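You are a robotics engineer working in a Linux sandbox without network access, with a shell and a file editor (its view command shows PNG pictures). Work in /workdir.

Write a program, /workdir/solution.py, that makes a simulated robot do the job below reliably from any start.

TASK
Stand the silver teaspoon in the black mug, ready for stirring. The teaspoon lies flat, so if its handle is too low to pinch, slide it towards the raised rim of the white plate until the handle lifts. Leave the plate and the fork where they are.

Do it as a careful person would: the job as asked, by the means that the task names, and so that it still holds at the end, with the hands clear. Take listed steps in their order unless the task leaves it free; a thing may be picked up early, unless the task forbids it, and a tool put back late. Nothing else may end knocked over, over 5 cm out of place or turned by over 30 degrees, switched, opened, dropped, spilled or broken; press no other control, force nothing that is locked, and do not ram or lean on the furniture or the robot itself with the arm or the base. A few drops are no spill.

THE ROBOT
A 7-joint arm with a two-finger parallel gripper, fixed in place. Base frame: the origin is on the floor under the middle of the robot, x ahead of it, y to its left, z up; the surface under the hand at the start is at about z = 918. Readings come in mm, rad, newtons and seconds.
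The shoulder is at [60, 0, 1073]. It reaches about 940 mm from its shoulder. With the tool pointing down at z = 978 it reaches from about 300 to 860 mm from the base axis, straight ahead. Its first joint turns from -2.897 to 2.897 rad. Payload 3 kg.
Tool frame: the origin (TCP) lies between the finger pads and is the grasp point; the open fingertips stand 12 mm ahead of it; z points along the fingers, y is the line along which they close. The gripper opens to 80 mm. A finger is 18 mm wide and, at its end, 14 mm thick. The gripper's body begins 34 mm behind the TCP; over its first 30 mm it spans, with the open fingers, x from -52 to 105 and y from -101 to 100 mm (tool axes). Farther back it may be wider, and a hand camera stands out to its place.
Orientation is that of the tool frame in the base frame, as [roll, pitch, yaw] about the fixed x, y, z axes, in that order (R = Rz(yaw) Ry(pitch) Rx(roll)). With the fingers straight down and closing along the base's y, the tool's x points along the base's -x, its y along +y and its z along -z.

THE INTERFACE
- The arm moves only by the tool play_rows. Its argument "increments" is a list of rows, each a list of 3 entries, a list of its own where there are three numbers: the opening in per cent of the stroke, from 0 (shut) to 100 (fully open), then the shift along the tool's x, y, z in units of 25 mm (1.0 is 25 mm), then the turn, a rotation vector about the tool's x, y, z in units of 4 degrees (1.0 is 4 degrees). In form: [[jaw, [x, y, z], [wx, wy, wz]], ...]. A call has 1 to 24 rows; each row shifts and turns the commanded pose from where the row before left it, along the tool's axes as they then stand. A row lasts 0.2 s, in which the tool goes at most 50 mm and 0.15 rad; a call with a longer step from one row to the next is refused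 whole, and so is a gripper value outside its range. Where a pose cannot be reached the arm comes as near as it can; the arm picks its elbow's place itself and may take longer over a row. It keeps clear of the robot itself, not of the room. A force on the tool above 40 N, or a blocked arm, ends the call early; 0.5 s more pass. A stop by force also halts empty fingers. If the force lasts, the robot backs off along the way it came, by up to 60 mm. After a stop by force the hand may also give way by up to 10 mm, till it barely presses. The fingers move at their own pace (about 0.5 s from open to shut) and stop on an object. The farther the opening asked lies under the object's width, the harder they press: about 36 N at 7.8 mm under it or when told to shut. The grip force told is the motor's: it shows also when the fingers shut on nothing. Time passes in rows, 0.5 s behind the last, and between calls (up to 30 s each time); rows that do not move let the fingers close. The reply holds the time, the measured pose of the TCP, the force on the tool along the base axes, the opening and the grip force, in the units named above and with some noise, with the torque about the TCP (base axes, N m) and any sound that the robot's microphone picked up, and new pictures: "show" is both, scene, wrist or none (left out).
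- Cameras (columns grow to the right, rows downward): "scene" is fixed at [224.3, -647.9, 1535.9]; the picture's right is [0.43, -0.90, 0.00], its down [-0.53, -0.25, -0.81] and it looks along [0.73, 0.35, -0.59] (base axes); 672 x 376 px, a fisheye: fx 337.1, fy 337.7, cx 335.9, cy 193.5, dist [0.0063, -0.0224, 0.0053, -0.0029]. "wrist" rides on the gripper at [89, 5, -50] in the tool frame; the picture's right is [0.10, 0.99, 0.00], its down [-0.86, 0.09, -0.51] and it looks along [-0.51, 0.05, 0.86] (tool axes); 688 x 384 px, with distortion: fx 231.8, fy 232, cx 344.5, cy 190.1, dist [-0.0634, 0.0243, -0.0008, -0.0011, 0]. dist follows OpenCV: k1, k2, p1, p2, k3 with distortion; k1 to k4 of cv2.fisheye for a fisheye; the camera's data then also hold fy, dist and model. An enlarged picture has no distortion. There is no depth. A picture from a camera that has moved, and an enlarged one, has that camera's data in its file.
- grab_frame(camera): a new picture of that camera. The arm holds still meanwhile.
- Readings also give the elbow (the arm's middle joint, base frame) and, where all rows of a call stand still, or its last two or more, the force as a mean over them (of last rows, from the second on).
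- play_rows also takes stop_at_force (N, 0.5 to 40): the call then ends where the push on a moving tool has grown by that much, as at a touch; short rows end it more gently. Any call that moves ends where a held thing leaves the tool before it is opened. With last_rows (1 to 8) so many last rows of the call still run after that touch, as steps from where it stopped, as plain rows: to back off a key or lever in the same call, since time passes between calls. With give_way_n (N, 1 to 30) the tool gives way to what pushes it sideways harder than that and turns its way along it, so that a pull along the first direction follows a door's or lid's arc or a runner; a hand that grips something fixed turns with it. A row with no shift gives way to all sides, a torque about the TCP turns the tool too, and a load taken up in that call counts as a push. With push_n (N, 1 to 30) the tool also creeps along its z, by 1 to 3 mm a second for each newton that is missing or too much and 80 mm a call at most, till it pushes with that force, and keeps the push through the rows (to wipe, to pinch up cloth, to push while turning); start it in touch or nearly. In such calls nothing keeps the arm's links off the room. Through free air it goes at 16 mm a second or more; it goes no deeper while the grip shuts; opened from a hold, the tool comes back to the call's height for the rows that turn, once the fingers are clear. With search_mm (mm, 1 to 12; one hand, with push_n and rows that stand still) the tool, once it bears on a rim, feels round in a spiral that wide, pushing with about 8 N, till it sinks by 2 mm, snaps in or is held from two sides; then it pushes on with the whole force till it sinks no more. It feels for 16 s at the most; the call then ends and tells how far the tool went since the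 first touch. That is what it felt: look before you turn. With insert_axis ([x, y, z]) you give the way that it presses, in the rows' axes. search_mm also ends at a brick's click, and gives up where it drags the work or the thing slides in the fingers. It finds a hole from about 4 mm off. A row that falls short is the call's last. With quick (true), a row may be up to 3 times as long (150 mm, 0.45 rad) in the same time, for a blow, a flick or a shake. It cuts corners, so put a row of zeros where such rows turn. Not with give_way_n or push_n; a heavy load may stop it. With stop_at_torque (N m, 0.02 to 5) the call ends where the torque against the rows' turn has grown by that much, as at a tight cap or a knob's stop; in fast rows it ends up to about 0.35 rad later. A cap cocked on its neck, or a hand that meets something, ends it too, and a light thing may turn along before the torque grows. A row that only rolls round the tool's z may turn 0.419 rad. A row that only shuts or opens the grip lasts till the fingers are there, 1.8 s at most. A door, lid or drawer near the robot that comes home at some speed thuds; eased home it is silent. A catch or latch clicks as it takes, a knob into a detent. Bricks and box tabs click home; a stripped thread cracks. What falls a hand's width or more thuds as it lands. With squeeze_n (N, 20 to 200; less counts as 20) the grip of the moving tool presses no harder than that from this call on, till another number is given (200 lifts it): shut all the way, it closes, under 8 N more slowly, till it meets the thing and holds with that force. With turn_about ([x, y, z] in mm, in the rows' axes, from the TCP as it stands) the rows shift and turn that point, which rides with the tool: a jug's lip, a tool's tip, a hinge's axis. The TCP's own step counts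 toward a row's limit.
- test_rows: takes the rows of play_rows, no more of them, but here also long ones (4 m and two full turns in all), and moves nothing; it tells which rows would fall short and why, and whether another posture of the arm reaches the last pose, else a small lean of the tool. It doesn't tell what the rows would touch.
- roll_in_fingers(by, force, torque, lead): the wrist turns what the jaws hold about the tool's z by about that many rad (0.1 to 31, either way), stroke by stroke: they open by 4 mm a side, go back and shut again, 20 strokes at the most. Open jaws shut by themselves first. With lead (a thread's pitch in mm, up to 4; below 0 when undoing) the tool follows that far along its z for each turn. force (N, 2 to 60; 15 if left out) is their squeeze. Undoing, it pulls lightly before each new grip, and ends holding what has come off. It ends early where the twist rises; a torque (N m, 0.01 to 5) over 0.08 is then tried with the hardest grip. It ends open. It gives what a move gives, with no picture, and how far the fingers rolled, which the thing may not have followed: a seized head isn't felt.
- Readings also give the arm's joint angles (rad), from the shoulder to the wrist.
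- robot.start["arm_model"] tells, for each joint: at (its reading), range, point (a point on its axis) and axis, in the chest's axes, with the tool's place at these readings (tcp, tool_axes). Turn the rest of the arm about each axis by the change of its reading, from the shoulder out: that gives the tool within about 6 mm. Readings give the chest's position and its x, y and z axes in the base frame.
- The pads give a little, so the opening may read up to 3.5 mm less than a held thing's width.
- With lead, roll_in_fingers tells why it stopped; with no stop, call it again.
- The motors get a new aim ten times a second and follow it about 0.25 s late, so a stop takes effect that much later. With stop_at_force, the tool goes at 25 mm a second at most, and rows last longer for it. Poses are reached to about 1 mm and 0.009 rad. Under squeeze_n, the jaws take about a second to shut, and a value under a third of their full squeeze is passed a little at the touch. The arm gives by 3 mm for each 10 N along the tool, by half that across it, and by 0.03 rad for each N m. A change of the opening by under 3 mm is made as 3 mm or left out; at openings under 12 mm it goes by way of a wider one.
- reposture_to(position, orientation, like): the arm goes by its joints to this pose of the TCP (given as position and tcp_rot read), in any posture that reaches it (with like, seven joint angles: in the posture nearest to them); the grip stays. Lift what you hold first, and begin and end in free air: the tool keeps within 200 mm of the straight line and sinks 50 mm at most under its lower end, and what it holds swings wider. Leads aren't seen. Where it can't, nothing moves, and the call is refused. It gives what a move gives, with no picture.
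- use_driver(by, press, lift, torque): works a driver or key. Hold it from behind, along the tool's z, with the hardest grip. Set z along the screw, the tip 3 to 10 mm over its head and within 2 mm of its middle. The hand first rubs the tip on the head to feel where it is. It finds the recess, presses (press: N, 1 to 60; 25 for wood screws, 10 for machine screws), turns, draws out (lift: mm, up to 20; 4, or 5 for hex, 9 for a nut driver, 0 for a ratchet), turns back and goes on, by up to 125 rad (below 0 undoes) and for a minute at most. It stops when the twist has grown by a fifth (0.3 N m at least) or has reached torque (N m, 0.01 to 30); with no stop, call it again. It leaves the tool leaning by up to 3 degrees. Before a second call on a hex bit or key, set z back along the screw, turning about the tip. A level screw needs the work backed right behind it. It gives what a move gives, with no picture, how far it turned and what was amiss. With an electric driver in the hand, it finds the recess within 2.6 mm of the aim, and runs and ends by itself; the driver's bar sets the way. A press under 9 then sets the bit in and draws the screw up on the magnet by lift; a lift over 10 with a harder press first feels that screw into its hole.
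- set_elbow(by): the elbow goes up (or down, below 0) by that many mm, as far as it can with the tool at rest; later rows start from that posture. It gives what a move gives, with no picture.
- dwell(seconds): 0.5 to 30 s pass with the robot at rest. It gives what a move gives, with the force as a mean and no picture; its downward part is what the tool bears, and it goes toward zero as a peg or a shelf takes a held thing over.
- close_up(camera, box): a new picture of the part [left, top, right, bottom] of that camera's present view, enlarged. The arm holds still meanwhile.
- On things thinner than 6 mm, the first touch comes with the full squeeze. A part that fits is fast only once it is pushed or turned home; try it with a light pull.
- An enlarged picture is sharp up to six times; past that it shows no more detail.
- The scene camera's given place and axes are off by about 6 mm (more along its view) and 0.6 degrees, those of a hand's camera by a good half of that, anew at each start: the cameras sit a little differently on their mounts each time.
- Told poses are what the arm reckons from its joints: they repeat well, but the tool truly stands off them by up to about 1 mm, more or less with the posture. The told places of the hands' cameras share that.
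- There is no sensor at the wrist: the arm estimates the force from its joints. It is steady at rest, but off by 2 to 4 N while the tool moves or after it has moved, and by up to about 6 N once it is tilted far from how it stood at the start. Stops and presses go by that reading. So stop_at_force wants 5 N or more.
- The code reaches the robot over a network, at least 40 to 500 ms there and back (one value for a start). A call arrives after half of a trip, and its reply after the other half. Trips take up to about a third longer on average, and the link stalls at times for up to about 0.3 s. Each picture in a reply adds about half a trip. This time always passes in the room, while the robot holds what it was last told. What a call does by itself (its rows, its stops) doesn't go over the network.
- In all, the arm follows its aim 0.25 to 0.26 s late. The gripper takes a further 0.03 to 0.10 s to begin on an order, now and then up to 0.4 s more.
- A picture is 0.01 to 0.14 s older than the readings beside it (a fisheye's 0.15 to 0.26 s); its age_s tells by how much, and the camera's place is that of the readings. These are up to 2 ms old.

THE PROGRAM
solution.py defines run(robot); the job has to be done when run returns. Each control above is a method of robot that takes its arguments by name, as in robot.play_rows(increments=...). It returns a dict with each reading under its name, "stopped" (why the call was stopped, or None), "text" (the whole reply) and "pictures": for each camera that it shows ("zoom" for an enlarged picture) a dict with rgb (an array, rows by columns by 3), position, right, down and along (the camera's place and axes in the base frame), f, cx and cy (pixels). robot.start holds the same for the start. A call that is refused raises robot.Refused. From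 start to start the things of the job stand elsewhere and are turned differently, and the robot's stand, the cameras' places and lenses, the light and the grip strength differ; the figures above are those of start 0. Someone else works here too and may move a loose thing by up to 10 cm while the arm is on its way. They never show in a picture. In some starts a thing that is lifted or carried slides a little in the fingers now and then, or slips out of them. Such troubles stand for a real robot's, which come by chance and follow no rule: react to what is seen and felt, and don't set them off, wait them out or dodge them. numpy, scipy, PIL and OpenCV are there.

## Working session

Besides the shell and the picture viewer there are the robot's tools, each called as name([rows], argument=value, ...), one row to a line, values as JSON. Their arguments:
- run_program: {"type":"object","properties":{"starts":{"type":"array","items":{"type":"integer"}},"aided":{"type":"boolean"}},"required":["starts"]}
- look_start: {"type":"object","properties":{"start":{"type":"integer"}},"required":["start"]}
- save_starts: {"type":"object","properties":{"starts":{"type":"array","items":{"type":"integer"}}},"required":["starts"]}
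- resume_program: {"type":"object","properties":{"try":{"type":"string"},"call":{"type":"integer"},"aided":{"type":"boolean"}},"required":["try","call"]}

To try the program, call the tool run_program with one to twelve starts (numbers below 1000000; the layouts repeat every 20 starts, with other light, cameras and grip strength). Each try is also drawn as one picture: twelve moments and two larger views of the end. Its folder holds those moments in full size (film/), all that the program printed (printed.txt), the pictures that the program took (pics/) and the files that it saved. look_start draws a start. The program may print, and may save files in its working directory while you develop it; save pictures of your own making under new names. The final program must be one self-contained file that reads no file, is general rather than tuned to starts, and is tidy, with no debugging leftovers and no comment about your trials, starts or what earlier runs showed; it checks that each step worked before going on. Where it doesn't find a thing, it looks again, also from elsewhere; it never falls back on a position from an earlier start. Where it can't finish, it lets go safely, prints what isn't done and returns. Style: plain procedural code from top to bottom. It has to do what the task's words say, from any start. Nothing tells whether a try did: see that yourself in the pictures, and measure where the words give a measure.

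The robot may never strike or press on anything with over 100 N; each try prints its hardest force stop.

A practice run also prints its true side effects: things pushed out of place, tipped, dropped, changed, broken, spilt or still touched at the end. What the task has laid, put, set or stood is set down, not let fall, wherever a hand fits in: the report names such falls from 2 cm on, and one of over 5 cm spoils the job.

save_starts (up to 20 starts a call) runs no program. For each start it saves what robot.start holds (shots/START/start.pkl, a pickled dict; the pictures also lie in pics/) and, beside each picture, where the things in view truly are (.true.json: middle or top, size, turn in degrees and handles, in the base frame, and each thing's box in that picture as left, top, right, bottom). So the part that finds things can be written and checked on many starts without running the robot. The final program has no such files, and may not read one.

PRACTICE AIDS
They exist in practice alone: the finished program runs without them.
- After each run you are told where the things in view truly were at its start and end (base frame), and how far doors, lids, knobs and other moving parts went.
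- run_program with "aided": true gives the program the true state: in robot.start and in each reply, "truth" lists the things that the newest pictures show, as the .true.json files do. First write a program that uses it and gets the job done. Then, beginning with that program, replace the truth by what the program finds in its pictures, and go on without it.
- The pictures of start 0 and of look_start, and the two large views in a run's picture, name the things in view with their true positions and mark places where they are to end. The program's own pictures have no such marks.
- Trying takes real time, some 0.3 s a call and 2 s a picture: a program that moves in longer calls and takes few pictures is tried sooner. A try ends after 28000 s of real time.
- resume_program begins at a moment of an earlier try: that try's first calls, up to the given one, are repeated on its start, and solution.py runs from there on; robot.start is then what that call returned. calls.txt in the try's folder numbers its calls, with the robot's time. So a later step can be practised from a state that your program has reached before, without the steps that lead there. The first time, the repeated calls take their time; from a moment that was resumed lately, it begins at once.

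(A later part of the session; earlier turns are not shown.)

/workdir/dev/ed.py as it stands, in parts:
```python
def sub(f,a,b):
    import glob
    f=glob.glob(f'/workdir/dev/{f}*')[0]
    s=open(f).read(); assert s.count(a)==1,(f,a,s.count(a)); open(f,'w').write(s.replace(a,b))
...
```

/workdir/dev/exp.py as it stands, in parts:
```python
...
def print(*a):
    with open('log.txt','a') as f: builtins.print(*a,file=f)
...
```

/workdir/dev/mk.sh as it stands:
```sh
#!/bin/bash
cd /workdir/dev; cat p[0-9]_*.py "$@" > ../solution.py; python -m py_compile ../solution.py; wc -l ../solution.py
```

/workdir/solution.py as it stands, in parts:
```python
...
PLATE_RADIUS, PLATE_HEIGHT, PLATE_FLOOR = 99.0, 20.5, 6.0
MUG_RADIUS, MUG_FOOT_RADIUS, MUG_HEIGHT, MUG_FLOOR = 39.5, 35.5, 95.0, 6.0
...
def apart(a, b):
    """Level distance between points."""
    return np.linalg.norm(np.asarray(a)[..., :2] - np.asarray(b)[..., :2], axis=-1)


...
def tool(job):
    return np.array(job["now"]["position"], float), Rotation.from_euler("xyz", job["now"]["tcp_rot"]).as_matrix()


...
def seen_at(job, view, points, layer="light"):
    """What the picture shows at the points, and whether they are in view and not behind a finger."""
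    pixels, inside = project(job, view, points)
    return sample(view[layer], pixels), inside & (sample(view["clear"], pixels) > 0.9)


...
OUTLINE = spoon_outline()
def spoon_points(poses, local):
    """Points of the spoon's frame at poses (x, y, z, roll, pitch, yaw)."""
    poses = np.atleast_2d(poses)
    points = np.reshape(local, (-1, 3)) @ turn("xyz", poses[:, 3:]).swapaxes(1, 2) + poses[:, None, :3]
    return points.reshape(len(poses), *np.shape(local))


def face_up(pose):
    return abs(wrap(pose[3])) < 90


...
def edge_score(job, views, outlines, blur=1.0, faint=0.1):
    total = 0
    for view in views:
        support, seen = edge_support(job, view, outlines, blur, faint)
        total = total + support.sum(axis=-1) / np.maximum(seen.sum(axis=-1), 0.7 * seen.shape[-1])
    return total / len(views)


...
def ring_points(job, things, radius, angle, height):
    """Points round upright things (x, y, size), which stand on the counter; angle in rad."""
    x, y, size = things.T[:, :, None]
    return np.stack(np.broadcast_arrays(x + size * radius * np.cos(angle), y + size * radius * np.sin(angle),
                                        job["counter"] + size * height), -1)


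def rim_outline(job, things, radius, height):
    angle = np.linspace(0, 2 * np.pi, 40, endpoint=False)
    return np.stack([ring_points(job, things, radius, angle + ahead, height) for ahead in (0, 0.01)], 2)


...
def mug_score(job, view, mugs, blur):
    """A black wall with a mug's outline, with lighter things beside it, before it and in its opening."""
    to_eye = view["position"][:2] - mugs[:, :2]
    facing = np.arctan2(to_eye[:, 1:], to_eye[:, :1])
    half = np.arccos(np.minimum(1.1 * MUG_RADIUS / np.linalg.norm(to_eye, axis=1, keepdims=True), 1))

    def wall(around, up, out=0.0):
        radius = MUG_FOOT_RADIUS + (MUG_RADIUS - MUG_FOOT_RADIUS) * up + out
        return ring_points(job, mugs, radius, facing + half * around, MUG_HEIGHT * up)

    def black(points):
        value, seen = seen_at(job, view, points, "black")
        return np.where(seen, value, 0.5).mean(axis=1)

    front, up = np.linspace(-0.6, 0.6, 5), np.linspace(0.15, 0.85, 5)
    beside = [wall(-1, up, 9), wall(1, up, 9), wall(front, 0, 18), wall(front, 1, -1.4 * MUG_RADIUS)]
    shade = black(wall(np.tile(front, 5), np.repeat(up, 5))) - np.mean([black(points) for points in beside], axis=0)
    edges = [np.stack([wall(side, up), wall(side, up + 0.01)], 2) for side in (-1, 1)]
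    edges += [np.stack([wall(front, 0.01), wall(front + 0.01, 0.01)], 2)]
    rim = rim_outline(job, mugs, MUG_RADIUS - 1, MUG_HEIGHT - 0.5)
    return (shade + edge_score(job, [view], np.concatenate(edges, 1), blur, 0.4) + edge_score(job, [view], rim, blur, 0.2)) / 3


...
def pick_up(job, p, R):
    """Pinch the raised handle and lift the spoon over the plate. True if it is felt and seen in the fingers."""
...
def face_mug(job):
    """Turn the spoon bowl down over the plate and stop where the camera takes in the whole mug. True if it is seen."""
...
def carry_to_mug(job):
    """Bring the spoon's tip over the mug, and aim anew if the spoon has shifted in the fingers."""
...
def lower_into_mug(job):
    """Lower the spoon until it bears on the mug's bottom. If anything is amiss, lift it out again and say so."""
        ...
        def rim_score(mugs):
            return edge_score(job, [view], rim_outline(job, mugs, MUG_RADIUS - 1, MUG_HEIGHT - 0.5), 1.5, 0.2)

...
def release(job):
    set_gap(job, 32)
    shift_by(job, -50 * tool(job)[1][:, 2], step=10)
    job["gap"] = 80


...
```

```bash
cd /workdir && sed -n 740,1080p solution.py
```

```text
    """How far the hand and the wrist get in among the things at the back of the counter."""
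    points = p + np.vstack([HAND, (0, 0, -330)]) @ R.T
    return max(0.0, points[:, 0].max() - max(job["mug"][0], job["plate"][0]) - 130)


def pinch_point(job, pose, place, skew=0.0, gap=24.0):
    """The spoon's middle line at that place along it, and its height over what the fingertips would meet."""
    middle = spoon_points(pose, (place, 0, spoon_profile(place)[1] - 0.7))[0]
    footprint = np.array([*product((-11, 0, 11), (-gap / 2 - 15, 0, gap / 2 + 15), [0])]) @ turn("z", pose[5] + skew).T
    return middle, middle[2] - surface_height(job, middle + footprint).max()


def plan_end_grip(job, pose, margin=0.0):
    """The tool's pose for a pinch near the handle's end, or None if the handle is too low or has no room round it."""
    p, height = pinch_point(job, pose, END_GRIP)
    R = tool_frame(pose[5], GRIP_TILT, flipped=True)
    shoulder = arm_pose(job, np.zeros(7))[2][0]
    if height < 10 or apart(p - 206 * R[:, 2], shoulder) < 275 + margin or abs(wrap(pose[5])) > 85 - margin:
        return None
    if not hand_is_clear(job, p, R, margin) or posture(job, [(p + 110 * UP, R), (p, R)], 0.015 * margin) is None:
        return None
    return p, R


def slide_path(job, start, goal, hop, p, R):
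    """Tool poses, from p and R on, that take the spoon to the goal with its lowest point hop mm over the surface."""
    frame = turn("xyz", start[3:])
    corners = (fingertips(p, R, 18) - start[:3]) @ frame
    change = np.r_[goal[:3] - start[:3], 0, 0, wrap(goal[5] - start[5])]
    length = apart(goal, start)
    raised = np.r_[start[:4], goal[4] + 2, start[5]]
    way = []
    for share in np.linspace(0, 1, int(length / 8 + abs(change[5]) / 5) + 2):
        turned = np.clip(1 - (1 - share) * max(length / 90, 1), 0, 1)      # it turns only over the plate
        way.append(resting(job, raised + change * [share, share, 0, 0, 0, turned], corners))
    way = np.array(way)
    way[:, 2] = ndimage.maximum_filter(way[:, 2], 7)
    way = np.array([start, resting(job, (start + raised) / 2), *way]) + [0, 0, hop, 0, 0, 0]
    poses = []
    for pose in (*way, resting(job, goal, corners)):
        spin = turn("xyz", pose[3:]) @ frame.T
        poses.append((pose[:3] + UP + spin @ (p - start[:3]), spin @ R))
    return poses


def rim_poses(job):
    """Poses of the spoon with its handle over the rim, where the hand can then pinch it."""
    out = PLATE_RADIUS * job["plate"][2] - 28
    places = [np.r_[job["plate"][:2] - out * heading(yaw)[:2], yaw] for yaw in range(-65, 66, 5)]
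    return [pose for pose in settled(job, places, job["spoon"][3]) if plan_end_grip(job, pose, margin=20) is not None]


def holds(job, skews):
    """Ways to take hold of the lying spoon, best first: tool pose, gap, and the spoon's pose once the pads square it."""
    spoon = resting(job, job["spoon"])
    found = []
    for place, skew in product(range(-54, 7, 6), skews):
        gap = 15 + (9 + 18 * np.sin(np.radians(abs(skew)))) / np.cos(np.radians(skew))
        middle, height = pinch_point(job, spoon, place, skew, gap)
        squared = np.r_[middle + turn("z", skew) @ (spoon[:3] - middle), spoon[3:5], spoon[5] + skew]
        swing = spoon_points(np.linspace(spoon, squared, 5), OUTLINE[:, 0])
        if height < 1.5 or meets_mug(job, swing, 5) or resting(job, squared)[2] > job["spoon"][2] + 7:
            continue
        for tilt, behind in product((0, -15, 30), (180, 0)):
            R = tool_frame(squared[5] + behind, tilt, flipped=True)
            p = middle + (middle[2] - fingertips(middle, R, gap)[:, 2].min() - min(height - 0.5, 8.5)) * UP
            cost = abs(skew) / 12 + abs(tilt) / 6 + reach_behind(job, p, R) / 20 - min(height, 10) - place / 50
            found.append((cost, p, R, gap, squared))
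    for _, p, R, gap, squared in sorted(found, key=lambda hold: hold[0]):
        if has_room(job, [(p + 110 * UP, R), (p, R)]):
            yield p, R, gap, squared


def plan_slide(job, skews):
    """A hold, a goal on the rim that turns the spoon little, and how high to hop on the way there; or None."""
    goals = rim_poses(job)
    hops = (0 if apart(job["spoon"], job["plate"]) < 20 else 12, MUG_HEIGHT + 10)
    plans = []
    for rank, (p, R, gap, start) in enumerate(islice(holds(job, skews), 12)):
        nearest = sorted(goals, key=lambda goal: abs(wrap(goal[5] - start[5])))
        for goal, hop in product(nearest[::6], hops):
            plans.append((rank + abs(wrap(goal[5] - start[5])) / 20 + hop / 20, p, R, gap, start, goal, hop))
    for _, p, R, gap, start, goal, hop in sorted(plans, key=lambda plan: plan[0]):
        way = slide_path(job, start, goal, hop, p, R)
        held = (spoon_points(start, OUTLINE[:, 0])[0] - p) @ R
        if meets_mug(job, [at + held @ frame.T for at, frame in way], 3):
            continue
        if has_room(job, [(p + 110 * UP, R), (p, R), *way[::-3][::-1]]):
            return p, R, gap, start, goal, hop
    return None


def plan_drag(job):
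    """Where to press the shut fingers on a spoon that lies too near the mug or the plate, and how to draw it out."""
    spoon = job["spoon"]
    outline = spoon_points(spoon, OUTLINE[:, 0])[0]
    middle = (job["plate"] + job["mug"]) / 2
    pulls = []
    for pull in (90 * heading(towards) for towards in range(0, 360, 20)):
        swept = outline + np.linspace(0.2, 1, 5)[:, None, None] * pull
        if apart(swept, job["mug"]).min() > MUG_FOOT_RADIUS - 8 and apart(swept[-1], job["plate"]).min() > PLATE_RADIUS:
            end = spoon[:3] + pull
            if apart(end, job["mug"]) > min(apart(spoon, job["mug"]) + 30, 170) and end[0] > min(spoon[0], middle[0]) - 50:
                pulls.append((apart(end, middle) / 2 - min(apart(end, job["mug"]), 200), pull))
    presses = []
    for place, azimuth, tilt in product((-60, 44) if face_up(spoon) else (-40, 44), range(0, 360, 15), (0, -15, 20, 35)):
        R = tool_frame(azimuth, tilt, flipped=True)
        spot = spoon_points(spoon, (place, 0, spoon_profile(place)[1 if face_up(spoon) else 2]))[0]
        p = spot - R @ (-9 * np.sign(tilt), 0, FINGERTIP)
        on_counter = surface_height(job, fingertips(p, R, 4)).max() < job["counter"] + 1
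        if on_counter and has_room(job, [(p + 110 * UP, R), (p - 3 * UP, R)]):
            presses.append((abs(tilt) + reach_behind(job, p, R), p, R))
    for (_, p, R), (_, pull) in sorted(product(presses, pulls), key=lambda pair: pair[0][0] + pair[1][0]):
        if has_room(job, [(p + share * pull, R) for share in (0, 0.3, 0.6, 1)]):
            return p, R, pull
    return None


# ---------------------------------------------------------------- steps

def hover(job, p, R, gap, then=()):
    """Stop just over the spoon and look once more. Returns p as that look corrects it, or None if the spoon moved."""
    if not travel(job, p + 110 * UP, R, [(p, R), *then]):
        return None
    job["gap"] = gap
    if not follow(job, [(p + 40 * UP, R)], step=5, stop_at_force=10):
        return None
    view, spoon = without_mug(job, look(job)), job["spoon"]
    if seen_at(job, view, spoon_points(spoon, OUTLINE))[1].mean() < 0.5:
        return p
    seen = climb(lambda poses: spoon_score(job, [view], poses, 1.5), spoon, (1.5, 1.5, 0, 0, 0, 1), rounds=5)
    if spoon_score(job, [view], seen, 1.5)[0] < 0.25 or apart(seen, spoon) > 7 or abs(seen[5] - spoon[5]) > 5:
        return None
    moved = seen[:3] + turn("z", seen[5] - spoon[5]) @ (p - spoon[:3]) - p
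    return p + R[:, 1] * (R[:, 1] @ moved)


def withdraw(job):
    """Rise clear of everything that stands near the plate; the fingers open with the next move."""
    p, R = tool(job)
    if p[2] < job["counter"] + 130:
        follow(job, [(above(job, p, 130), R)], step=15)
    job["gap"] = 80


def touch_down(job, p, R):
    """Lower the open fingers to p and feel for a level surface. Returns how much higher than reckoned it is."""
    corners = fingertips(p, R, job["gap"])
    surface = surface_height(job, corners)
    probing = np.ptp(surface) < 1 and corners[:, 2].min() < surface[0] + 4
    if follow(job, [(p - 5 * probing * UP, R)], step=0.8, stop_at_force=5):
        return 0.0
    higher = fingertips(*tool(job), job["gap"])[:, 2].min() - surface[0]
    shift_by(job, 1.5 * UP)
    if not probing or abs(higher) > 4:
        return 0.0
    job["counter"] += higher
    job["known height"] = (job["counter"], 0.3)
    return higher


def slide_to_rim(job, p, R, gap, start, goal, hop):
    """Guide the spoon by its neck towards the rim until its handle lies on the rim and stands out over it."""
    p = hover(job, p, R, gap, slide_path(job, start, goal, hop, p, R)[::-3][::-1])
    if p is None or not follow(job, [(p + 8 * UP, R)], step=4, stop_at_force=6):
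        return
    higher = np.r_[0, 0, touch_down(job, p, R), 0, 0, 0]
    for narrower in np.arange(gap - 12, 12, -4):        # pads that stand askew swing the spoon round gently
        set_gap(job, narrower)
    set_gap(job, 0)
    if holding(job):
        follow(job, slide_path(job, start + higher, goal + higher, hop, *tool(job)), step=8, twist=5, stop_at_force=12)
    set_gap(job, 18)


def drag_clear(job, p, R, pull):
    """Press lightly on the spoon with the fingertips and draw it along the counter."""
    p = hover(job, p, R, 0, [(p + pull, R)])
    if p is None or not follow(job, [(p + 8 * UP, R)], step=4, stop_at_force=6):
        return
    if not follow(job, [(p - 18 * UP, R)], step=0.8, stop_at_force=5):
        p = tool(job)[0] - 1.5 * UP
        follow(job, [(p, R), (p + pull, R)], step=5, stop_at_force=20)
    shift_by(job, 25 * UP, step=8)


def pick_up(job, p, R):
    """Pinch the raised handle and lift the spoon over the plate. True if it is felt and seen in the fingers."""
    p = hover(job, p, R, 32)
    if p is None or not follow(job, [(p, R)], step=4, stop_at_force=6):
        return False
    set_gap(job, 0)
    if not 6 < job["now"]["gripper_width"] < 12:
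        set_gap(job, 32)
        return False
    spoon = job["spoon"]
    job["grip"] = np.array([END_GRIP, 0, 90 if face_up(spoon) else -90, 0, GRIP_TILT + spoon[4]])
    job["tip"] = (spoon_points(spoon, (70, 0, 7))[0] - p) @ R
    lifted = above(job, job["plate"], 150) - 50 * heading(spoon[5])
    follow(job, [(p + 20 * UP, R), (lifted, tool_frame(spoon[5], 0, flipped=True))], step=15, twist=5)
    return holding(job) and apart(tool(job)[0], lifted) < 20 and fit_held_spoon(job, look(job))


def dip(job, R, height):
    """The TCP that has the spoon's tip at that height on its straight way through the middle of the mug."""
    down = R @ job["tip"]
    return above(job, job["mug"], MUG_HEIGHT / 2) + down * ((height - MUG_HEIGHT / 2) / down[2] - 1)


def plan_upright(job):
    """A tool frame that holds the spoon bowl down with the hand leaning in from the front, or None."""
    swing = np.degrees(np.arctan2(job["tip"][0], job["tip"][2]))
    tilt = np.clip(GRIP_TILT, abs(swing) - 8, abs(swing) + 20)
    course = bearing(job["mug"] - job["plate"])
    best = np.clip(bearing(job["mug"]) / 2, course - 45, course + 45)
    for azimuth in np.linspace(best, bearing(job["mug"]), 3):
        R = tool_frame(azimuth, tilt, flipped=swing < 0)
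        top, bottom = dip(job, R, MUG_HEIGHT + 20), dip(job, R, MUG_FLOOR)
        if bottom[2] > job["counter"] + MUG_HEIGHT + 3 and posture(job, [(top, R), (bottom, R)]) is not None:
            return R
    return None


def face_mug(job):
    """Turn the spoon bowl down over the plate and stop where the camera takes in the whole mug. True if it is seen."""
    for short in (210, 290):
        R = plan_upright(job) if holding(job) else None
        if R is None or angle_between(R, tool(job)[1]) > 45 and not travel(job, above(job, job["plate"], 185), R):
            return False
        lookout = above(job, job["mug"], MUG_HEIGHT + 20) - short * heading(bearing(job["mug"] - job["plate"]))
        if not (holding(job) and follow(job, [(lookout - R @ job["tip"], R)], step=25) and holding(job)):
            return False
        view = look(job)
        if track(job, view, "mug"):
            return fit_held_spoon(job, view)
    return False


def carry_to_mug(job):
    """Bring the spoon's tip over the mug, and aim anew if the spoon has shifted in the fingers."""
    for _ in range(4):
        R, tip = plan_upright(job), job["tip"]
        if R is None or not follow(job, [(dip(job, R, MUG_HEIGHT + 20), R)], step=25):
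            return False
        if not (holding(job) and fit_held_spoon(job, look(job))):
            return False
        if np.linalg.norm(tip - job["tip"]) < 10:
            return True
    return False


def lower_into_mug(job):
    """Lower the spoon until it bears on the mug's bottom. If anything is amiss, lift it out again and say so."""
    R, mug = tool(job)[1], job["mug"]
    top = dip(job, R, MUG_HEIGHT + 20)
    if follow(job, [(top, R)], step=20) and follow(job, [(dip(job, R, MUG_HEIGHT - 40), R)], step=5, stop_at_force=7):
        view = look(job)

        def rim_score(mugs):
            return edge_score(job, [view], rim_outline(job, mugs, MUG_RADIUS - 1, MUG_HEIGHT - 0.5), 1.5, 0.2)

        rim = climb(rim_score, mug, np.array([3, 3, 0.01]), rounds=4)
        fit_held_spoon(job, view)
        inside = rim_score(rim[None])[0] > 0.3 and apart(rim, mug) < 12 and apart(tool(job)[0] + R @ job["tip"], rim) < 30
        if inside and follow(job, [(dip(job, R, MUG_FLOOR + 15), R)], step=5, stop_at_force=7):
            follow(job, [(dip(job, R, MUG_FLOOR - 8), R)], step=1, stop_at_force=5)
        if inside and (tool(job)[0] + R @ job["tip"])[2] < job["counter"] + MUG_FLOOR + 18:
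            return True
    follow(job, [(top + 10 * UP, R)], step=10)
    return False


def release(job):
    set_gap(job, 32)
    shift_by(job, -50 * tool(job)[1][:, 2], step=10)
    job["gap"] = 80


def lay_back(job):
    """Bring the bowl down on the middle of the plate and let go."""
    R = tool_frame(job["spoon"][5], GRIP_TILT, flipped=True)
    p = above(job, job["plate"], PLATE_FLOOR) - R @ job["tip"]
    follow(job, [(above(job, job["plate"], tool(job)[0][2] - job["counter"]), tool(job)[1])], step=25)
    if travel(job, above(job, p, 165), R, [(p, R)]) and follow(job, [(p + 15 * UP, R)], step=5, stop_at_force=7):
        follow(job, [(p, R)], step=1, stop_at_force=5)
    release(job)


def stand_spoon(job):
    """Do the job. Returns None when it is done, else what is not done."""
    place = None
    for _ in range(16):
        if place is None:
            missing = locate_plate_and_mug(job)
            if missing:
                return "can't find the " + " or the ".join(missing)
            place = job["plate"]
        if not locate_spoon(job, place):
            return None if spoon_stands_in_mug(job) else "can't find the teaspoon"
        if grip := plan_end_grip(job, job["spoon"]):
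            if pick_up(job, *grip) and any(face_mug(job) and carry_to_mug(job) and lower_into_mug(job) for _ in range(2)):
                release(job)
        elif slide := plan_slide(job, skews=(0, -15, 15)):
            slide_to_rim(job, *slide)
        elif drag := plan_drag(job):
            drag_clear(job, *drag)
        elif slide := plan_slide(job, skews=(-28, 28, -40, 40, -55, 55)):
            slide_to_rim(job, *slide)
        else:
            return "the hand has no room to get at the teaspoon"
        place = tool(job)[0]
        if holding(job):
            lay_back(job)
            place = None
        withdraw(job)
        if grip and place is not None and apart(place, job["mug"]) < 120 and spoon_stands_in_mug(job):
            return None
    return "the teaspoon didn't stay in the fingers"


def run(robot):
    job = {"robot": robot, "now": robot.start, "gap": 80, "mount": np.zeros(6), "counter": COUNTER_GUESS,
           "known height": (COUNTER_GUESS, 3.0), "views": [], "matches": [], "not spoons": []}
    job["views"].append(make_view(job, robot.start["pictures"]["wrist"]))
    try:
        trouble = stand_spoon(job)
    except robot.Refused as refusal:
        trouble = f"a move was refused ({refusal})"
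        with suppress(robot.Refused):
            if holding(job) and "tip" in job:
                lay_back(job)
            withdraw(job)
    print("The teaspoon stands in the mug." if trouble is None else f"The teaspoon is not in the mug: {trouble}.")
```

```bash
cd /workdir && awk 'length > 120 {print FILENAME": "FNR": "length": "$0}' dev/p?_*.py; python -m pyflakes solution.py 2>&1 | head; python -m pycodestyle --max-line-length=120 solution.py 2>&1 | head -20; cat dev/ed.py; for f in dev/p?_*.py; do echo $f; head -c 30 $f | od -c | head -2; tail -c 12 $f | od -c | head -1; done
python - <<'E'
import ast,re
src=open('/workdir/solution.py').read()
t=ast.parse(src)
names=[n.name for n in t.body if isinstance(n,ast.FunctionDef)]
for n in t.body:
    if isinstance(n,ast.Assign):
        for x in ast.walk(n.targets[0]):
            if isinstance(x,ast.Name): names.append(x.id)
    if isinstance(n,(ast.Import,ast.ImportFrom)):
        names+= [a.asname or a.name for a in n.names]
print([n for n in names if len(re.findall(r'\b'+n+r'\b',src))<2])
E
```

```text
dev/p5_find.py: 21: 123:     plain = np.clip(1.3 - np.median(rough, axis=1) / 0.1, 0, 1) * (1 - seen_at(job, view, inside, "black")[0].mean(axis=1))
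dev/p5_find.py: 45: 127:     return (shade + edge_score(job, [view], np.concatenate(edges, 1), blur, 0.4) + edge_score(job, [view], rim, blur, 0.2)) / 3
dev/p5_find.py: 65: 121:     bars = np.array([ring_points(job, mug, radius, around, height)[0] for height in (55, 45, 65) for radius in (66, 72)])
dev/p8_act.py: 95: 121:     """Ways to take hold of the lying spoon, best first: tool pose, gap, and the spoon's pose once the pads square it."""
dev/p8_act.py: 144: 123:             if apart(end, job["mug"]) > min(apart(spoon, job["mug"]) + 30, 170) and end[0] > min(spoon[0], middle[0]) - 50:
dev/p8_act.py: 147: 121:     for place, azimuth, tilt in product((-60, 44) if face_up(spoon) else (-40, 44), range(0, 360, 15), (0, -15, 20, 35)):
dev/p8_act.py: 305: 122:         inside = rim_score(rim[None])[0] > 0.3 and apart(rim, mug) < 12 and apart(tool(job)[0] + R @ job["tip"], rim) < 30
dev/p8_act.py: 342: 122:             if pick_up(job, *grip) and any(face_mug(job) and carry_to_mug(job) and lower_into_mug(job) for _ in range(2)):
python3.13: No module named pyflakes
python3.13: No module named pycodestyle
def sub(f,a,b):
    import glob
    f=glob.glob(f'/workdir/dev/{f}*')[0]
    s=open(f).read(); assert s.count(a)==1,(f,a,s.count(a)); open(f,'w').write(s.replace(a,b))
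def func(f,name,text):
    import glob,re
    f=glob.glob(f'/workdir/dev/{f}*')[0]
    s=open(f).read(); a=s.index(f'\ndef {name}(')+1; m=re.search(r'\n\n\n',s[a:]); b=a+m.start()+1 if m else len(s)
    open(f,'w').write(s[:a]+text.lstrip('\n')+s[b:])
dev/p1_head.py
0000000   "   "   "   S   t   a   n   d       t   h   e       t   e   a
0000020   s   p   o   o   n   ,       b   o   w   l       d   o
0000000   e   d       e   l   s   e       0   )  \n  \n
dev/p2_arm.py
0000000  \n   #       -   -   -   -   -   -   -   -   -   -   -   -   -
0000020   -   -   -   -   -   -   -   -   -   -   -   -   -   -
0000000   ,       t   w   i   s   t   =   8   )  \n  \n
dev/p3_cam.py
0000000  \n   #       -   -   -   -   -   -   -   -   -   -   -   -   -
0000020   -   -   -   -   -   -   -   -   -   -   -   -   -   -
0000000   x   [   :   6   ]   ,       x   [   6   ]  \n
dev/p4_fit.py
0000000  \n   #       -   -   -   -   -   -   -   -   -   -   -   -   -
0000020   -   -   -   -   -   -   -   -   -   -   -   -   -   -
0000000   g   u   e   s   s   e   s   )   )   ]  \n  \n
dev/p5_find.py
0000000  \n  \n   #       -   -   -   -   -   -   -   -   -   -   -   -
0000020   -   -   -   -   -   -   -   -   -   -   -   -   -   -
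0000000   o   r   e       >       l   e   a   s   t  \n
dev/p6_spoon.py
0000000  \n  \n   #       -   -   -   -   -   -   -   -   -   -   -   -
0000020   -   -   -   -   -   -   -   -   -   -   -   -   -   -
0000000   )   [   -   2   ]   .   m   a   x   (   )  \n
dev/p7_look.py
0000000  \n  \n   #       -   -   -   -   -   -   -   -   -   -   -   -
0000020   -   -   -   -   -   -   -   -   -   -   -   -   -   -
0000000   e   t   u   r   n       F   a   l   s   e  \n
dev/p8_act.py
0000000  \n  \n   #       -   -   -   -   -   -   -   -   -   -   -   -
0000020   -   -   -   -   -   -   -   -   -   -   -   -   -   -
0000000   t   r   o   u   b   l   e   }   .   "   )  \n
[]
```

```bash
cd /workdir/dev && python - <<'E'
from ed import *
import glob
sub('p5','''    plain = np.clip(1.3 - np.median(rough, axis=1) / 0.1, 0, 1) * (1 - seen_at(job, view, inside, "black")[0].mean(axis=1))
    return plain * edge_score(''','''    plain = np.clip(1.3 - np.median(rough, axis=1) / 0.1, 0, 1)
    bright = 1 - seen_at(job, view, inside, "black")[0].mean(axis=1)
    return plain * bright * edge_score(''')
sub('p5','''    rim = rim_outline(job, mugs, MUG_RADIUS - 1, MUG_HEIGHT - 0.5)
    return (shade + edge_score(job, [view], np.concatenate(edges, 1), blur, 0.4) + edge_score(job, [view], rim, blur, 0.2)) / 3
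''','''    rim = edge_score(job, [view], rim_outline(job, mugs, MUG_RADIUS - 1, MUG_HEIGHT - 0.5), blur, 0.2)
    return (shade + edge_score(job, [view], np.concatenate(edges, 1), blur, 0.4) + rim) / 3
''')
sub('p5','''    bars = np.array([ring_points(job, mug, radius, around, height)[0] for height in (55, 45, 65) for radius in (66, 72)])
''','''    bars = np.array([ring_points(job, mug, out, around, height)[0] for height in (55, 45, 65) for out in (66, 72)])
''')
sub('p8','''"""Ways to take hold of the lying spoon, best first: tool pose, gap, and the spoon's pose once the pads square it."""''','''"""Ways to take hold of the lying spoon, best first: tool pose, gap, and its pose once the pads square it."""''')
sub('p8','''        if apart(swept, job["mug"]).min() > MUG_FOOT_RADIUS - 8 and apart(swept[-1], job["plate"]).min() > PLATE_RADIUS:
            end = spoon[:3] + pull
            if apart(end, job["mug"]) > min(apart(spoon, job["mug"]) + 30, 170) and end[0] > min(spoon[0], middle[0]) - 50:
                pulls.append((apart(end, middle) / 2 - min(apart(end, job["mug"]), 200), pull))
''','''        end = spoon[:3] + pull
        free = apart(swept, mug).min() > MUG_FOOT_RADIUS - 8 and apart(swept[-1], plate).min() > PLATE_RADIUS
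        if free and apart(end, mug) > min(apart(spoon, mug) + 30, 170) and end[0] > min(spoon[0], middle[0]) - 50:
            pulls.append((apart(end, middle) / 2 - min(apart(end, mug), 200), pull))
''')
sub('p8','''    spoon = job["spoon"]
    outline = spoon_points(spoon, OUTLINE[:, 0])[0]
    middle = (job["plate"] + job["mug"]) / 2
''','''    spoon, plate, mug = job["spoon"], job["plate"], job["mug"]
    outline = spoon_points(spoon, OUTLINE[:, 0])[0]
    middle = (plate + mug) / 2
''')
sub('p8','''    for place, azimuth, tilt in product((-60, 44) if face_up(spoon) else (-40, 44), range(0, 360, 15), (0, -15, 20, 35)):
''','''    for place, azimuth, tilt in product((-60 if face_up(spoon) else -40, 44), range(0, 360, 15), (0, -15, 20, 35)):
''')
sub('p8','''        inside = rim_score(rim[None])[0] > 0.3 and apart(rim, mug) < 12 and apart(tool(job)[0] + R @ job["tip"], rim) < 30
''','''        tip = tool(job)[0] + R @ job["tip"]
        inside = rim_score(rim[None])[0] > 0.3 and apart(rim, mug) < 12 and apart(tip, rim) < 30
''')
sub('p8','''            if pick_up(job, *grip) and any(face_mug(job) and carry_to_mug(job) and lower_into_mug(job) for _ in range(2)):
                release(job)
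''','''            if pick_up(job, *grip):
                put_in_mug(job)
''')
sub('p8','''def lay_back(job):''','''def put_in_mug(job):
    """Let go of the spoon once it bears on the mug's bottom; if it doesn't get there, keep hold of it."""
    for _ in range(2):
        if face_mug(job) and carry_to_mug(job) and lower_into_mug(job):
            release(job)
            return


def lay_back(job):''')
for k,f in enumerate(sorted(glob.glob('p?_*.py'))):
    s=open(f).read().strip('\n')+'\n'
    open(f,'w').write(('\n\n' if k else '')+s)
E
cd .. && dev/mk.sh && awk 'length > 120' solution.py; head -5 dev/trace.py; grep -n -i "truth\|trace\|meddle\|open(" solution.py
```

```text
1082 ../solution.py


import pickle, time, traceback
np.set_printoptions(precision=2, suppress=True, linewidth=200)
_L=[]; _S={'depth':0,'T':{}}
```

run_program(starts=[80,81,82,83,84,85,86,87,88,89], aided=false)

```text
start 80: the program ran to its end; ended at 112 s after 58 calls; force stops 0; side effects: none; picture: runs/022_start80/film.png
truly, at the start (base frame, mm): teaspoon middle [419.0, 458.0, 931.0], turned 3.0 degrees; mug middle [580.0, 629.0, 965.0], turned -167.0 degrees; side plate middle [419.0, 458.0, 928.0], turned 3.0 degrees
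truly, at the end (base frame, mm): teaspoon middle [618.0, 640.0, 988.0], turned -163.0 degrees; mug middle [580.0, 629.0, 965.0], turned -167.0 degrees; side plate middle [419.0, 458.0, 928.0], turned 3.0 degrees; rice cooker lever middle [591.0, 971.0, 968.0], turned to 0.0 degrees (shut 0.0, open 12.0); rice cooker plug middle [778.0, 727.0, 929.0], turned 109.0 degrees; rice cooker lid middle [680.0, 1005.0, 1063.0], turned 3.0 degrees
truly, parts that move: rice cooker lever turns from 0 (shut) to 12 (open) degrees: 0 at the start, 0 to 0 on the way, 0 at the end
The teaspoon stands in the mug.

start 81: the program ran to its end; ended at 116 s after 57 calls; force stops 0; side effects: none; picture: runs/022_start81/film.png
truly, at the start (base frame, mm): teaspoon middle [501.0, 179.0, 924.0], turned 7.0 degrees; mug middle [599.0, 647.0, 958.0], turned 79.0 degrees; side plate middle [501.0, 179.0, 921.0], turned 7.0 degrees; fork middle [488.0, -113.0, 922.0], turned 38.0 degrees; bamboo stand middle [767.0, 197.0, 1019.0], turned -8.0 degrees
truly, at the end (base frame, mm): teaspoon middle [612.0, 641.0, 981.0], turned -147.0 degrees; mug middle [599.0, 647.0, 958.0], turned 79.0 degrees; side plate middle [501.0, 179.0, 921.0], turned 7.0 degrees; rice cooker lever middle [601.0, 1001.0, 961.0], turned to 0.0 degrees (shut 0.0, open 12.0); rice cooker plug middle [778.0, 794.0, 922.0], turned 114.0 degrees
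truly, parts that move: rice cooker lever turns from 0 (shut) to 12 (open) degrees: 0 at the start, 0 to 0 on the way, 0 at the end
The teaspoon stands in the mug.

start 82: the program ran to its end; ended at 110 s after 55 calls; force stops 0; side effects: none; picture: runs/022_start82/film.png
truly, at the start (base frame, mm): teaspoon middle [421.0, 202.0, 924.0], turned -1.0 degrees; mug middle [543.0, 504.0, 958.0], turned 120.0 degrees; side plate middle [421.0, 202.0, 921.0], turned -1.0 degrees
truly, at the end (base frame, mm): teaspoon middle [572.0, 495.0, 982.0], turned -163.0 degrees; mug middle [543.0, 504.0, 958.0], turned 120.0 degrees; side plate middle [421.0, 202.0, 921.0], turned -1.0 degrees; second corner drawer middle [518.0, 381.0, 764.0], slid to 0.0 (shut 0.0, open 380.0)
truly, parts that move: second corner drawer slides from 0 (shut) to 380 (open) mm: 0 at the start, 0 to 0 on the way, 0 at the end; first corner drawer slides from 0 (shut) to 380 (open) mm: 0 at the start, 0 to 0 on the way, 0 at the end; rice cooker lever turns from 0 (shut) to 12 (open) degrees: 0 at the start, 0 to 0 on the way, 0 at the end
The teaspoon stands in the mug.

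start 83: the program ran to its end; ended at 128 s after 65 calls; force stops 0; side effects: none; picture: runs/022_start83/film.png
truly, at the start (base frame, mm): teaspoon middle [451.0, 505.0, 930.0], turned 5.0 degrees; mug middle [360.0, 705.0, 965.0], turned -74.0 degrees; side plate middle [451.0, 505.0, 927.0], turned 5.0 degrees; fork middle [451.0, 242.0, 928.0], turned -38.0 degrees; bamboo stand middle [753.0, 240.0, 1023.0], turned -46.0 degrees
truly, at the end (base frame, mm): teaspoon middle [363.0, 742.0, 988.0], turned -114.0 degrees; mug middle [360.0, 705.0, 965.0], turned -74.0 degrees; side plate middle [451.0, 505.0, 927.0], turned 5.0 degrees
truly, parts that move: second corner drawer slides from 0 (shut) to 380 (open) mm: 0 at the start, 0 to 0 on the way, 0 at the end; rice cooker lever turns from 0 (shut) to 12 (open) degrees: 0 at the start, 0 to 0 on the way, 0 at the end
The teaspoon stands in the mug.

start 84: the program ran to its end; ended at 168 s after 82 calls; force stops 0; side effects: none; picture: runs/022_start84/film.png
truly, at the start (base frame, mm): teaspoon middle [441.0, 211.0, 937.0], turned 4.0 degrees; mug middle [366.0, 686.0, 971.0], turned -17.0 degrees; side plate middle [441.0, 211.0, 934.0], turned 4.0 degrees
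truly, at the end (base frame, mm): teaspoon middle [362.0, 709.0, 995.0], turned -126.0 degrees; mug middle [366.0, 686.0, 971.0], turned -17.0 degrees; side plate middle [441.0, 211.0, 934.0], turned 4.0 degrees
truly, parts that move: first corner drawer slides from 0 (shut) to 380 (open) mm: 0 at the start, 0 to 0 on the way, 0 at the end; second corner drawer slides from 0 (shut) to 380 (open) mm: 0 at the start, 0 to 0 on the way, 0 at the end; rice cooker lever turns from 0 (shut) to 12 (open) degrees: 0 at the start, 0 to 0 on the way, 0 at the end; third corner drawer slides from 0 (shut) to 380 (open) mm: 0 at the start, 0 to 0 on the way, 0 at the end
The teaspoon stands in the mug.

start 85: the program ran to its end; ended at 122 s after 57 calls; force stops 0; side effects: none; picture: runs/022_start85/film.png
truly, at the start (base frame, mm): teaspoon middle [510.0, 143.0, 919.0], turned -6.0 degrees; mug middle [465.0, 492.0, 953.0], turned 147.0 degrees; side plate middle [510.0, 143.0, 916.0], turned -6.0 degrees
truly, at the end (base frame, mm): teaspoon middle [494.0, 499.0, 976.0], turned -133.0 degrees; mug middle [465.0, 492.0, 953.0], turned 147.0 degrees; side plate middle [510.0, 143.0, 916.0], turned -6.0 degrees
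truly, parts that move: second corner drawer slides from 0 (shut) to 380 (open) mm: 0 at the start, 0 to 0 on the way, 0 at the end; rice cooker lever turns from 0 (shut) to 12 (open) degrees: 0 at the start, 0 to 0 on the way, 0 at the end
The teaspoon stands in the mug.

start 86: the program ran to its end; ended at 134 s after 57 calls; force stops 0; side effects: none; picture: runs/022_start86/film.png
truly, at the start (base frame, mm): teaspoon middle [464.0, 244.0, 934.0], turned 6.0 degrees; mug middle [274.0, 625.0, 969.0], turned 30.0 degrees; side plate middle [464.0, 244.0, 931.0], turned 6.0 degrees
truly, at the end (base frame, mm): teaspoon middle [266.0, 636.0, 992.0], turned -111.0 degrees; mug middle [274.0, 625.0, 969.0], turned 30.0 degrees; side plate middle [464.0, 244.0, 931.0], turned 6.0 degrees
truly, parts that move: first corner drawer slides from 0 (shut) to 380 (open) mm: 0 at the start, 0 to 0 on the way, 0 at the end; second corner drawer slides from 0 (shut) to 380 (open) mm: 0 at the start, 0 to 0 on the way, 0 at the end; third corner drawer slides from 0 (shut) to 380 (open) mm: 0 at the start, 0 to 0 on the way, 0 at the end
The teaspoon stands in the mug.

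start 87: the program ran to its end; ended at 110 s after 56 calls; force stops 0; side effects: none; picture: runs/022_start87/film.png
truly, at the start (base frame, mm): teaspoon middle [463.0, 150.0, 936.0], turned 1.0 degrees; mug middle [458.0, 379.0, 970.0], turned -134.0 degrees; side plate middle [463.0, 150.0, 933.0], turned 1.0 degrees; bamboo stand middle [735.0, 137.0, 1028.0], turned 52.0 degrees; fork middle [443.0, -152.0, 933.0], turned -10.0 degrees
truly, at the end (base frame, mm): teaspoon middle [487.0, 406.0, 993.0], turned -138.0 degrees; mug middle [458.0, 379.0, 970.0], turned -134.0 degrees; side plate middle [463.0, 150.0, 933.0], turned 1.0 degrees; second corner drawer middle [454.0, 485.0, 776.0], slid to 0.0 (shut 0.0, open 380.0)
truly, parts that move: second corner drawer slides from 0 (shut) to 380 (open) mm: 0 at the start, 0 to 0 on the way, 0 at the end; first corner drawer slides from 0 (shut) to 380 (open) mm: 0 at the start, 0 to 0 on the way, 0 at the end
The teaspoon stands in the mug.

start 88: the program ran to its end; ended at 109 s after 57 calls; force stops 0; side effects: none; picture: runs/022_start88/film.png
truly, at the start (base frame, mm): teaspoon middle [443.0, 255.0, 930.0], turned 3.0 degrees; mug middle [434.0, 589.0, 964.0], turned 28.0 degrees; side plate middle [443.0, 255.0, 926.0], turned 3.0 degrees
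truly, at the end (base frame, mm): teaspoon middle [433.0, 594.0, 987.0], turned -138.0 degrees; mug middle [434.0, 589.0, 964.0], turned 28.0 degrees; side plate middle [443.0, 255.0, 926.0], turned 3.0 degrees
truly, parts that move: second corner drawer slides from 0 (shut) to 380 (open) mm: 0 at the start, 0 to 0 on the way, 0 at the end; first corner drawer slides from 0 (shut) to 380 (open) mm: 0 at the start, 0 to 0 on the way, 0 at the end; rice cooker lever turns from 0 (shut) to 12 (open) degrees: 0 at the start, 0 to 0 on the way, 0 at the end; third corner drawer slides from 0 (shut) to 380 (open) mm: 0 at the start, 0 to 0 on the way, 0 at the end
The teaspoon stands in the mug.

start 89: the program ran to its end; ended at 168 s after 70 calls; force stops 0; side effects: none; picture: runs/022_start89/film.png
truly, at the start (base frame, mm): teaspoon middle [504.0, 26.0, 921.0], turned 0.0 degrees; mug middle [423.0, 353.0, 955.0], turned -27.0 degrees; side plate middle [504.0, 26.0, 917.0], turned 0.0 degrees; bamboo stand middle [772.0, 43.0, 1031.0], turned 56.0 degrees; fork middle [496.0, -293.0, 919.0], turned -31.0 degrees
truly, at the end (base frame, mm): teaspoon middle [413.0, 386.0, 980.0], turned -98.0 degrees; mug middle [423.0, 353.0, 955.0], turned -27.0 degrees; side plate middle [504.0, 26.0, 917.0], turned 0.0 degrees
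truly, parts that move: first corner drawer slides from 0 (shut) to 380 (open) mm: 0 at the start, 0 to 0 on the way, 0 at the end; second corner drawer slides from 0 (shut) to 380 (open) mm: 0 at the start, 0 to 0 on the way, 0 at the end
The teaspoon stands in the mug.
```

View /workdir/runs/022_start80/film.png

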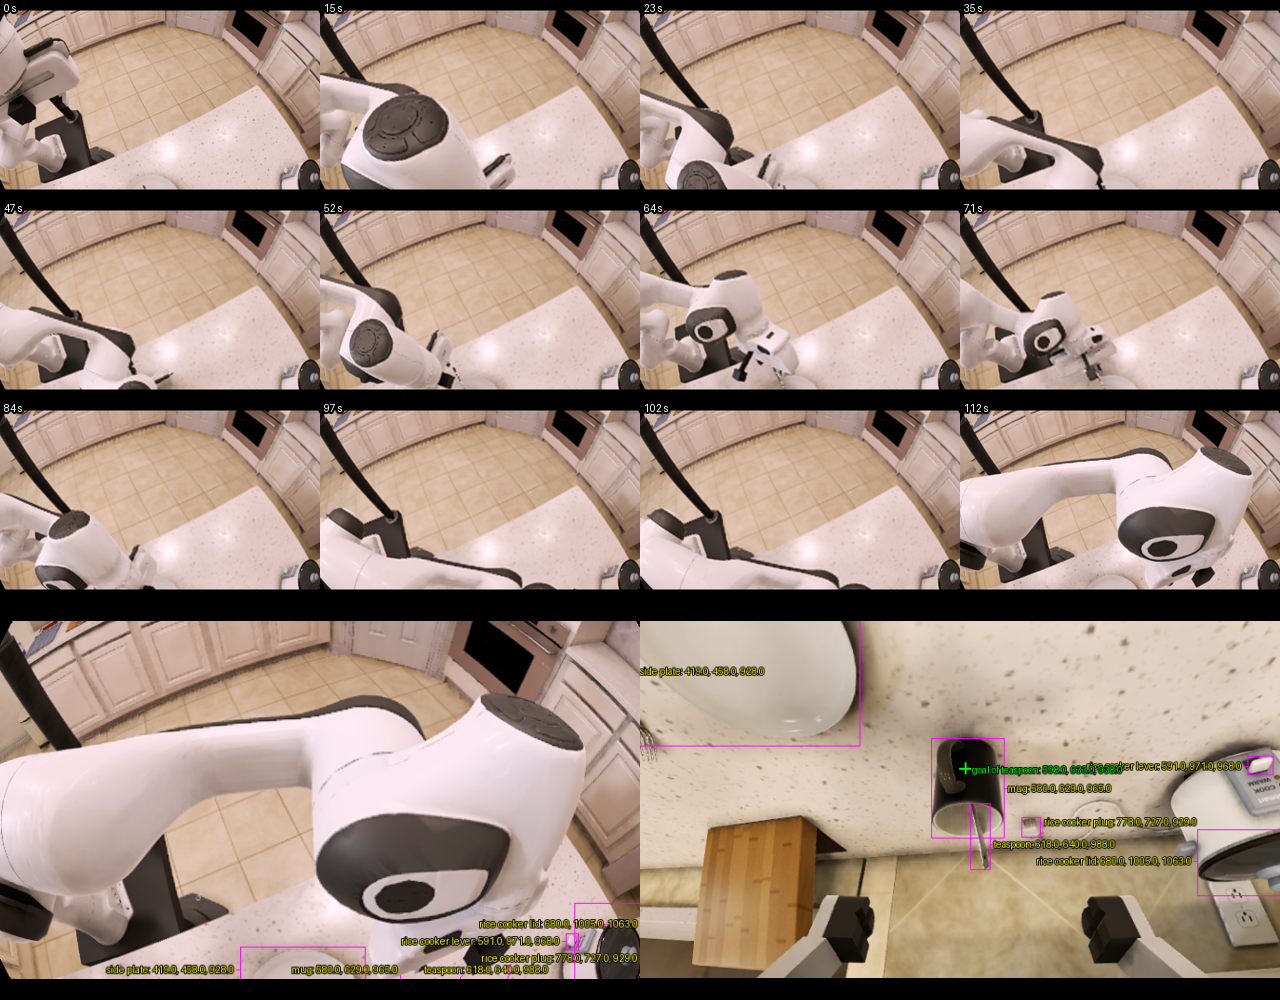

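```bash
cd /workdir && ls runs/022_start84 runs/022_start84/film; ls runs/022_start84/pics | tail -5; cut -c1-200 runs/022_start84/calls.txt | tail -60; cat dev/mont.py
```

```text
runs/022_start84:
calls.txt
film
film.png
pics
printed.txt
solution.py

runs/022_start84/film:
00_0s.png
01_13s.png
02_27s.png
03_48s.png
04_62s.png
05_74s.png
06_86s.png
07_99s.png
08_112s.png
09_134s.png
10_151s.png
11_168s.png
095_wrist.png
103_wrist.json
103_wrist.png
105_wrist.json
105_wrist.png
23 44.8 s close_up
24 47.9 s play_rows
25 48.1 s grab_frame
26 49.1 s close_up
27 52.1 s play_rows
28 55.7 s play_rows
29 55.8 s grab_frame
30 58.1 s play_rows
31 62.0 s play_rows
32 62.9 s play_rows
33 63.9 s play_rows
34 68.2 s play_rows
35 69.7 s play_rows
36 71.7 s play_rows
37 74.1 s play_rows
38 74.3 s grab_frame
39 75.9 s close_up
40 79.1 s play_rows
41 79.2 s grab_frame
42 80.2 s close_up
43 86.4 s play_rows
44 90.2 s play_rows
45 93.9 s play_rows
46 94.0 s grab_frame
47 96.8 s play_rows
48 97.8 s play_rows
49 99.4 s play_rows
50 100.8 s play_rows
51 106.3 s play_rows
52 108.1 s play_rows
53 108.2 s grab_frame
54 109.2 s close_up
55 112.3 s play_rows
56 112.5 s grab_frame
57 112.7 s close_up
58 118.9 s play_rows
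59 123.1 s play_rows
60 126.8 s play_rows
61 126.9 s grab_frame
62 129.9 s play_rows
63 130.9 s play_rows
64 133.8 s play_rows
65 133.9 s grab_frame
66 139.7 s play_rows
67 140.5 s play_rows
68 143.5 s play_rows
69 143.7 s grab_frame
70 146.5 s play_rows
71 146.6 s grab_frame
72 147.8 s play_rows
73 151.0 s play_rows
74 151.2 s grab_frame
75 153.5 s play_rows
76 158.3 s play_rows
77 159.3 s play_rows
78 161.0 s play_rows
79 163.4 s play_rows
80 163.5 s grab_frame
81 167.4 s play_rows
82 167.6 s grab_frame
import sys,cv2,numpy as np
def mont(ims,out,cols=2,labels=None):
    h=max(i.shape[0] for i in ims); w=max(i.shape[1] for i in ims)
    rows=-(-len(ims)//cols); M=np.zeros((rows*h,cols*w,3),np.uint8)
    for k,i in enumerate(ims):
        if i.ndim==2: i=np.dstack([i]*3)
        i=np.ascontiguousarray(i)
        if labels: cv2.putText(i,str(labels[k]),(5,18),0,.55,(0,0,255),2)
        M[k//cols*h:k//cols*h+i.shape[0],k%cols*w:k%cols*w+i.shape[1]]=i
    cv2.imwrite(out,M)
if __name__=='__main__':
    f=sys.argv[3:]
    mont([cv2.imread(x) for x in f],sys.argv[1],int(sys.argv[2]),[x.split('/')[-1] for x in f])
```

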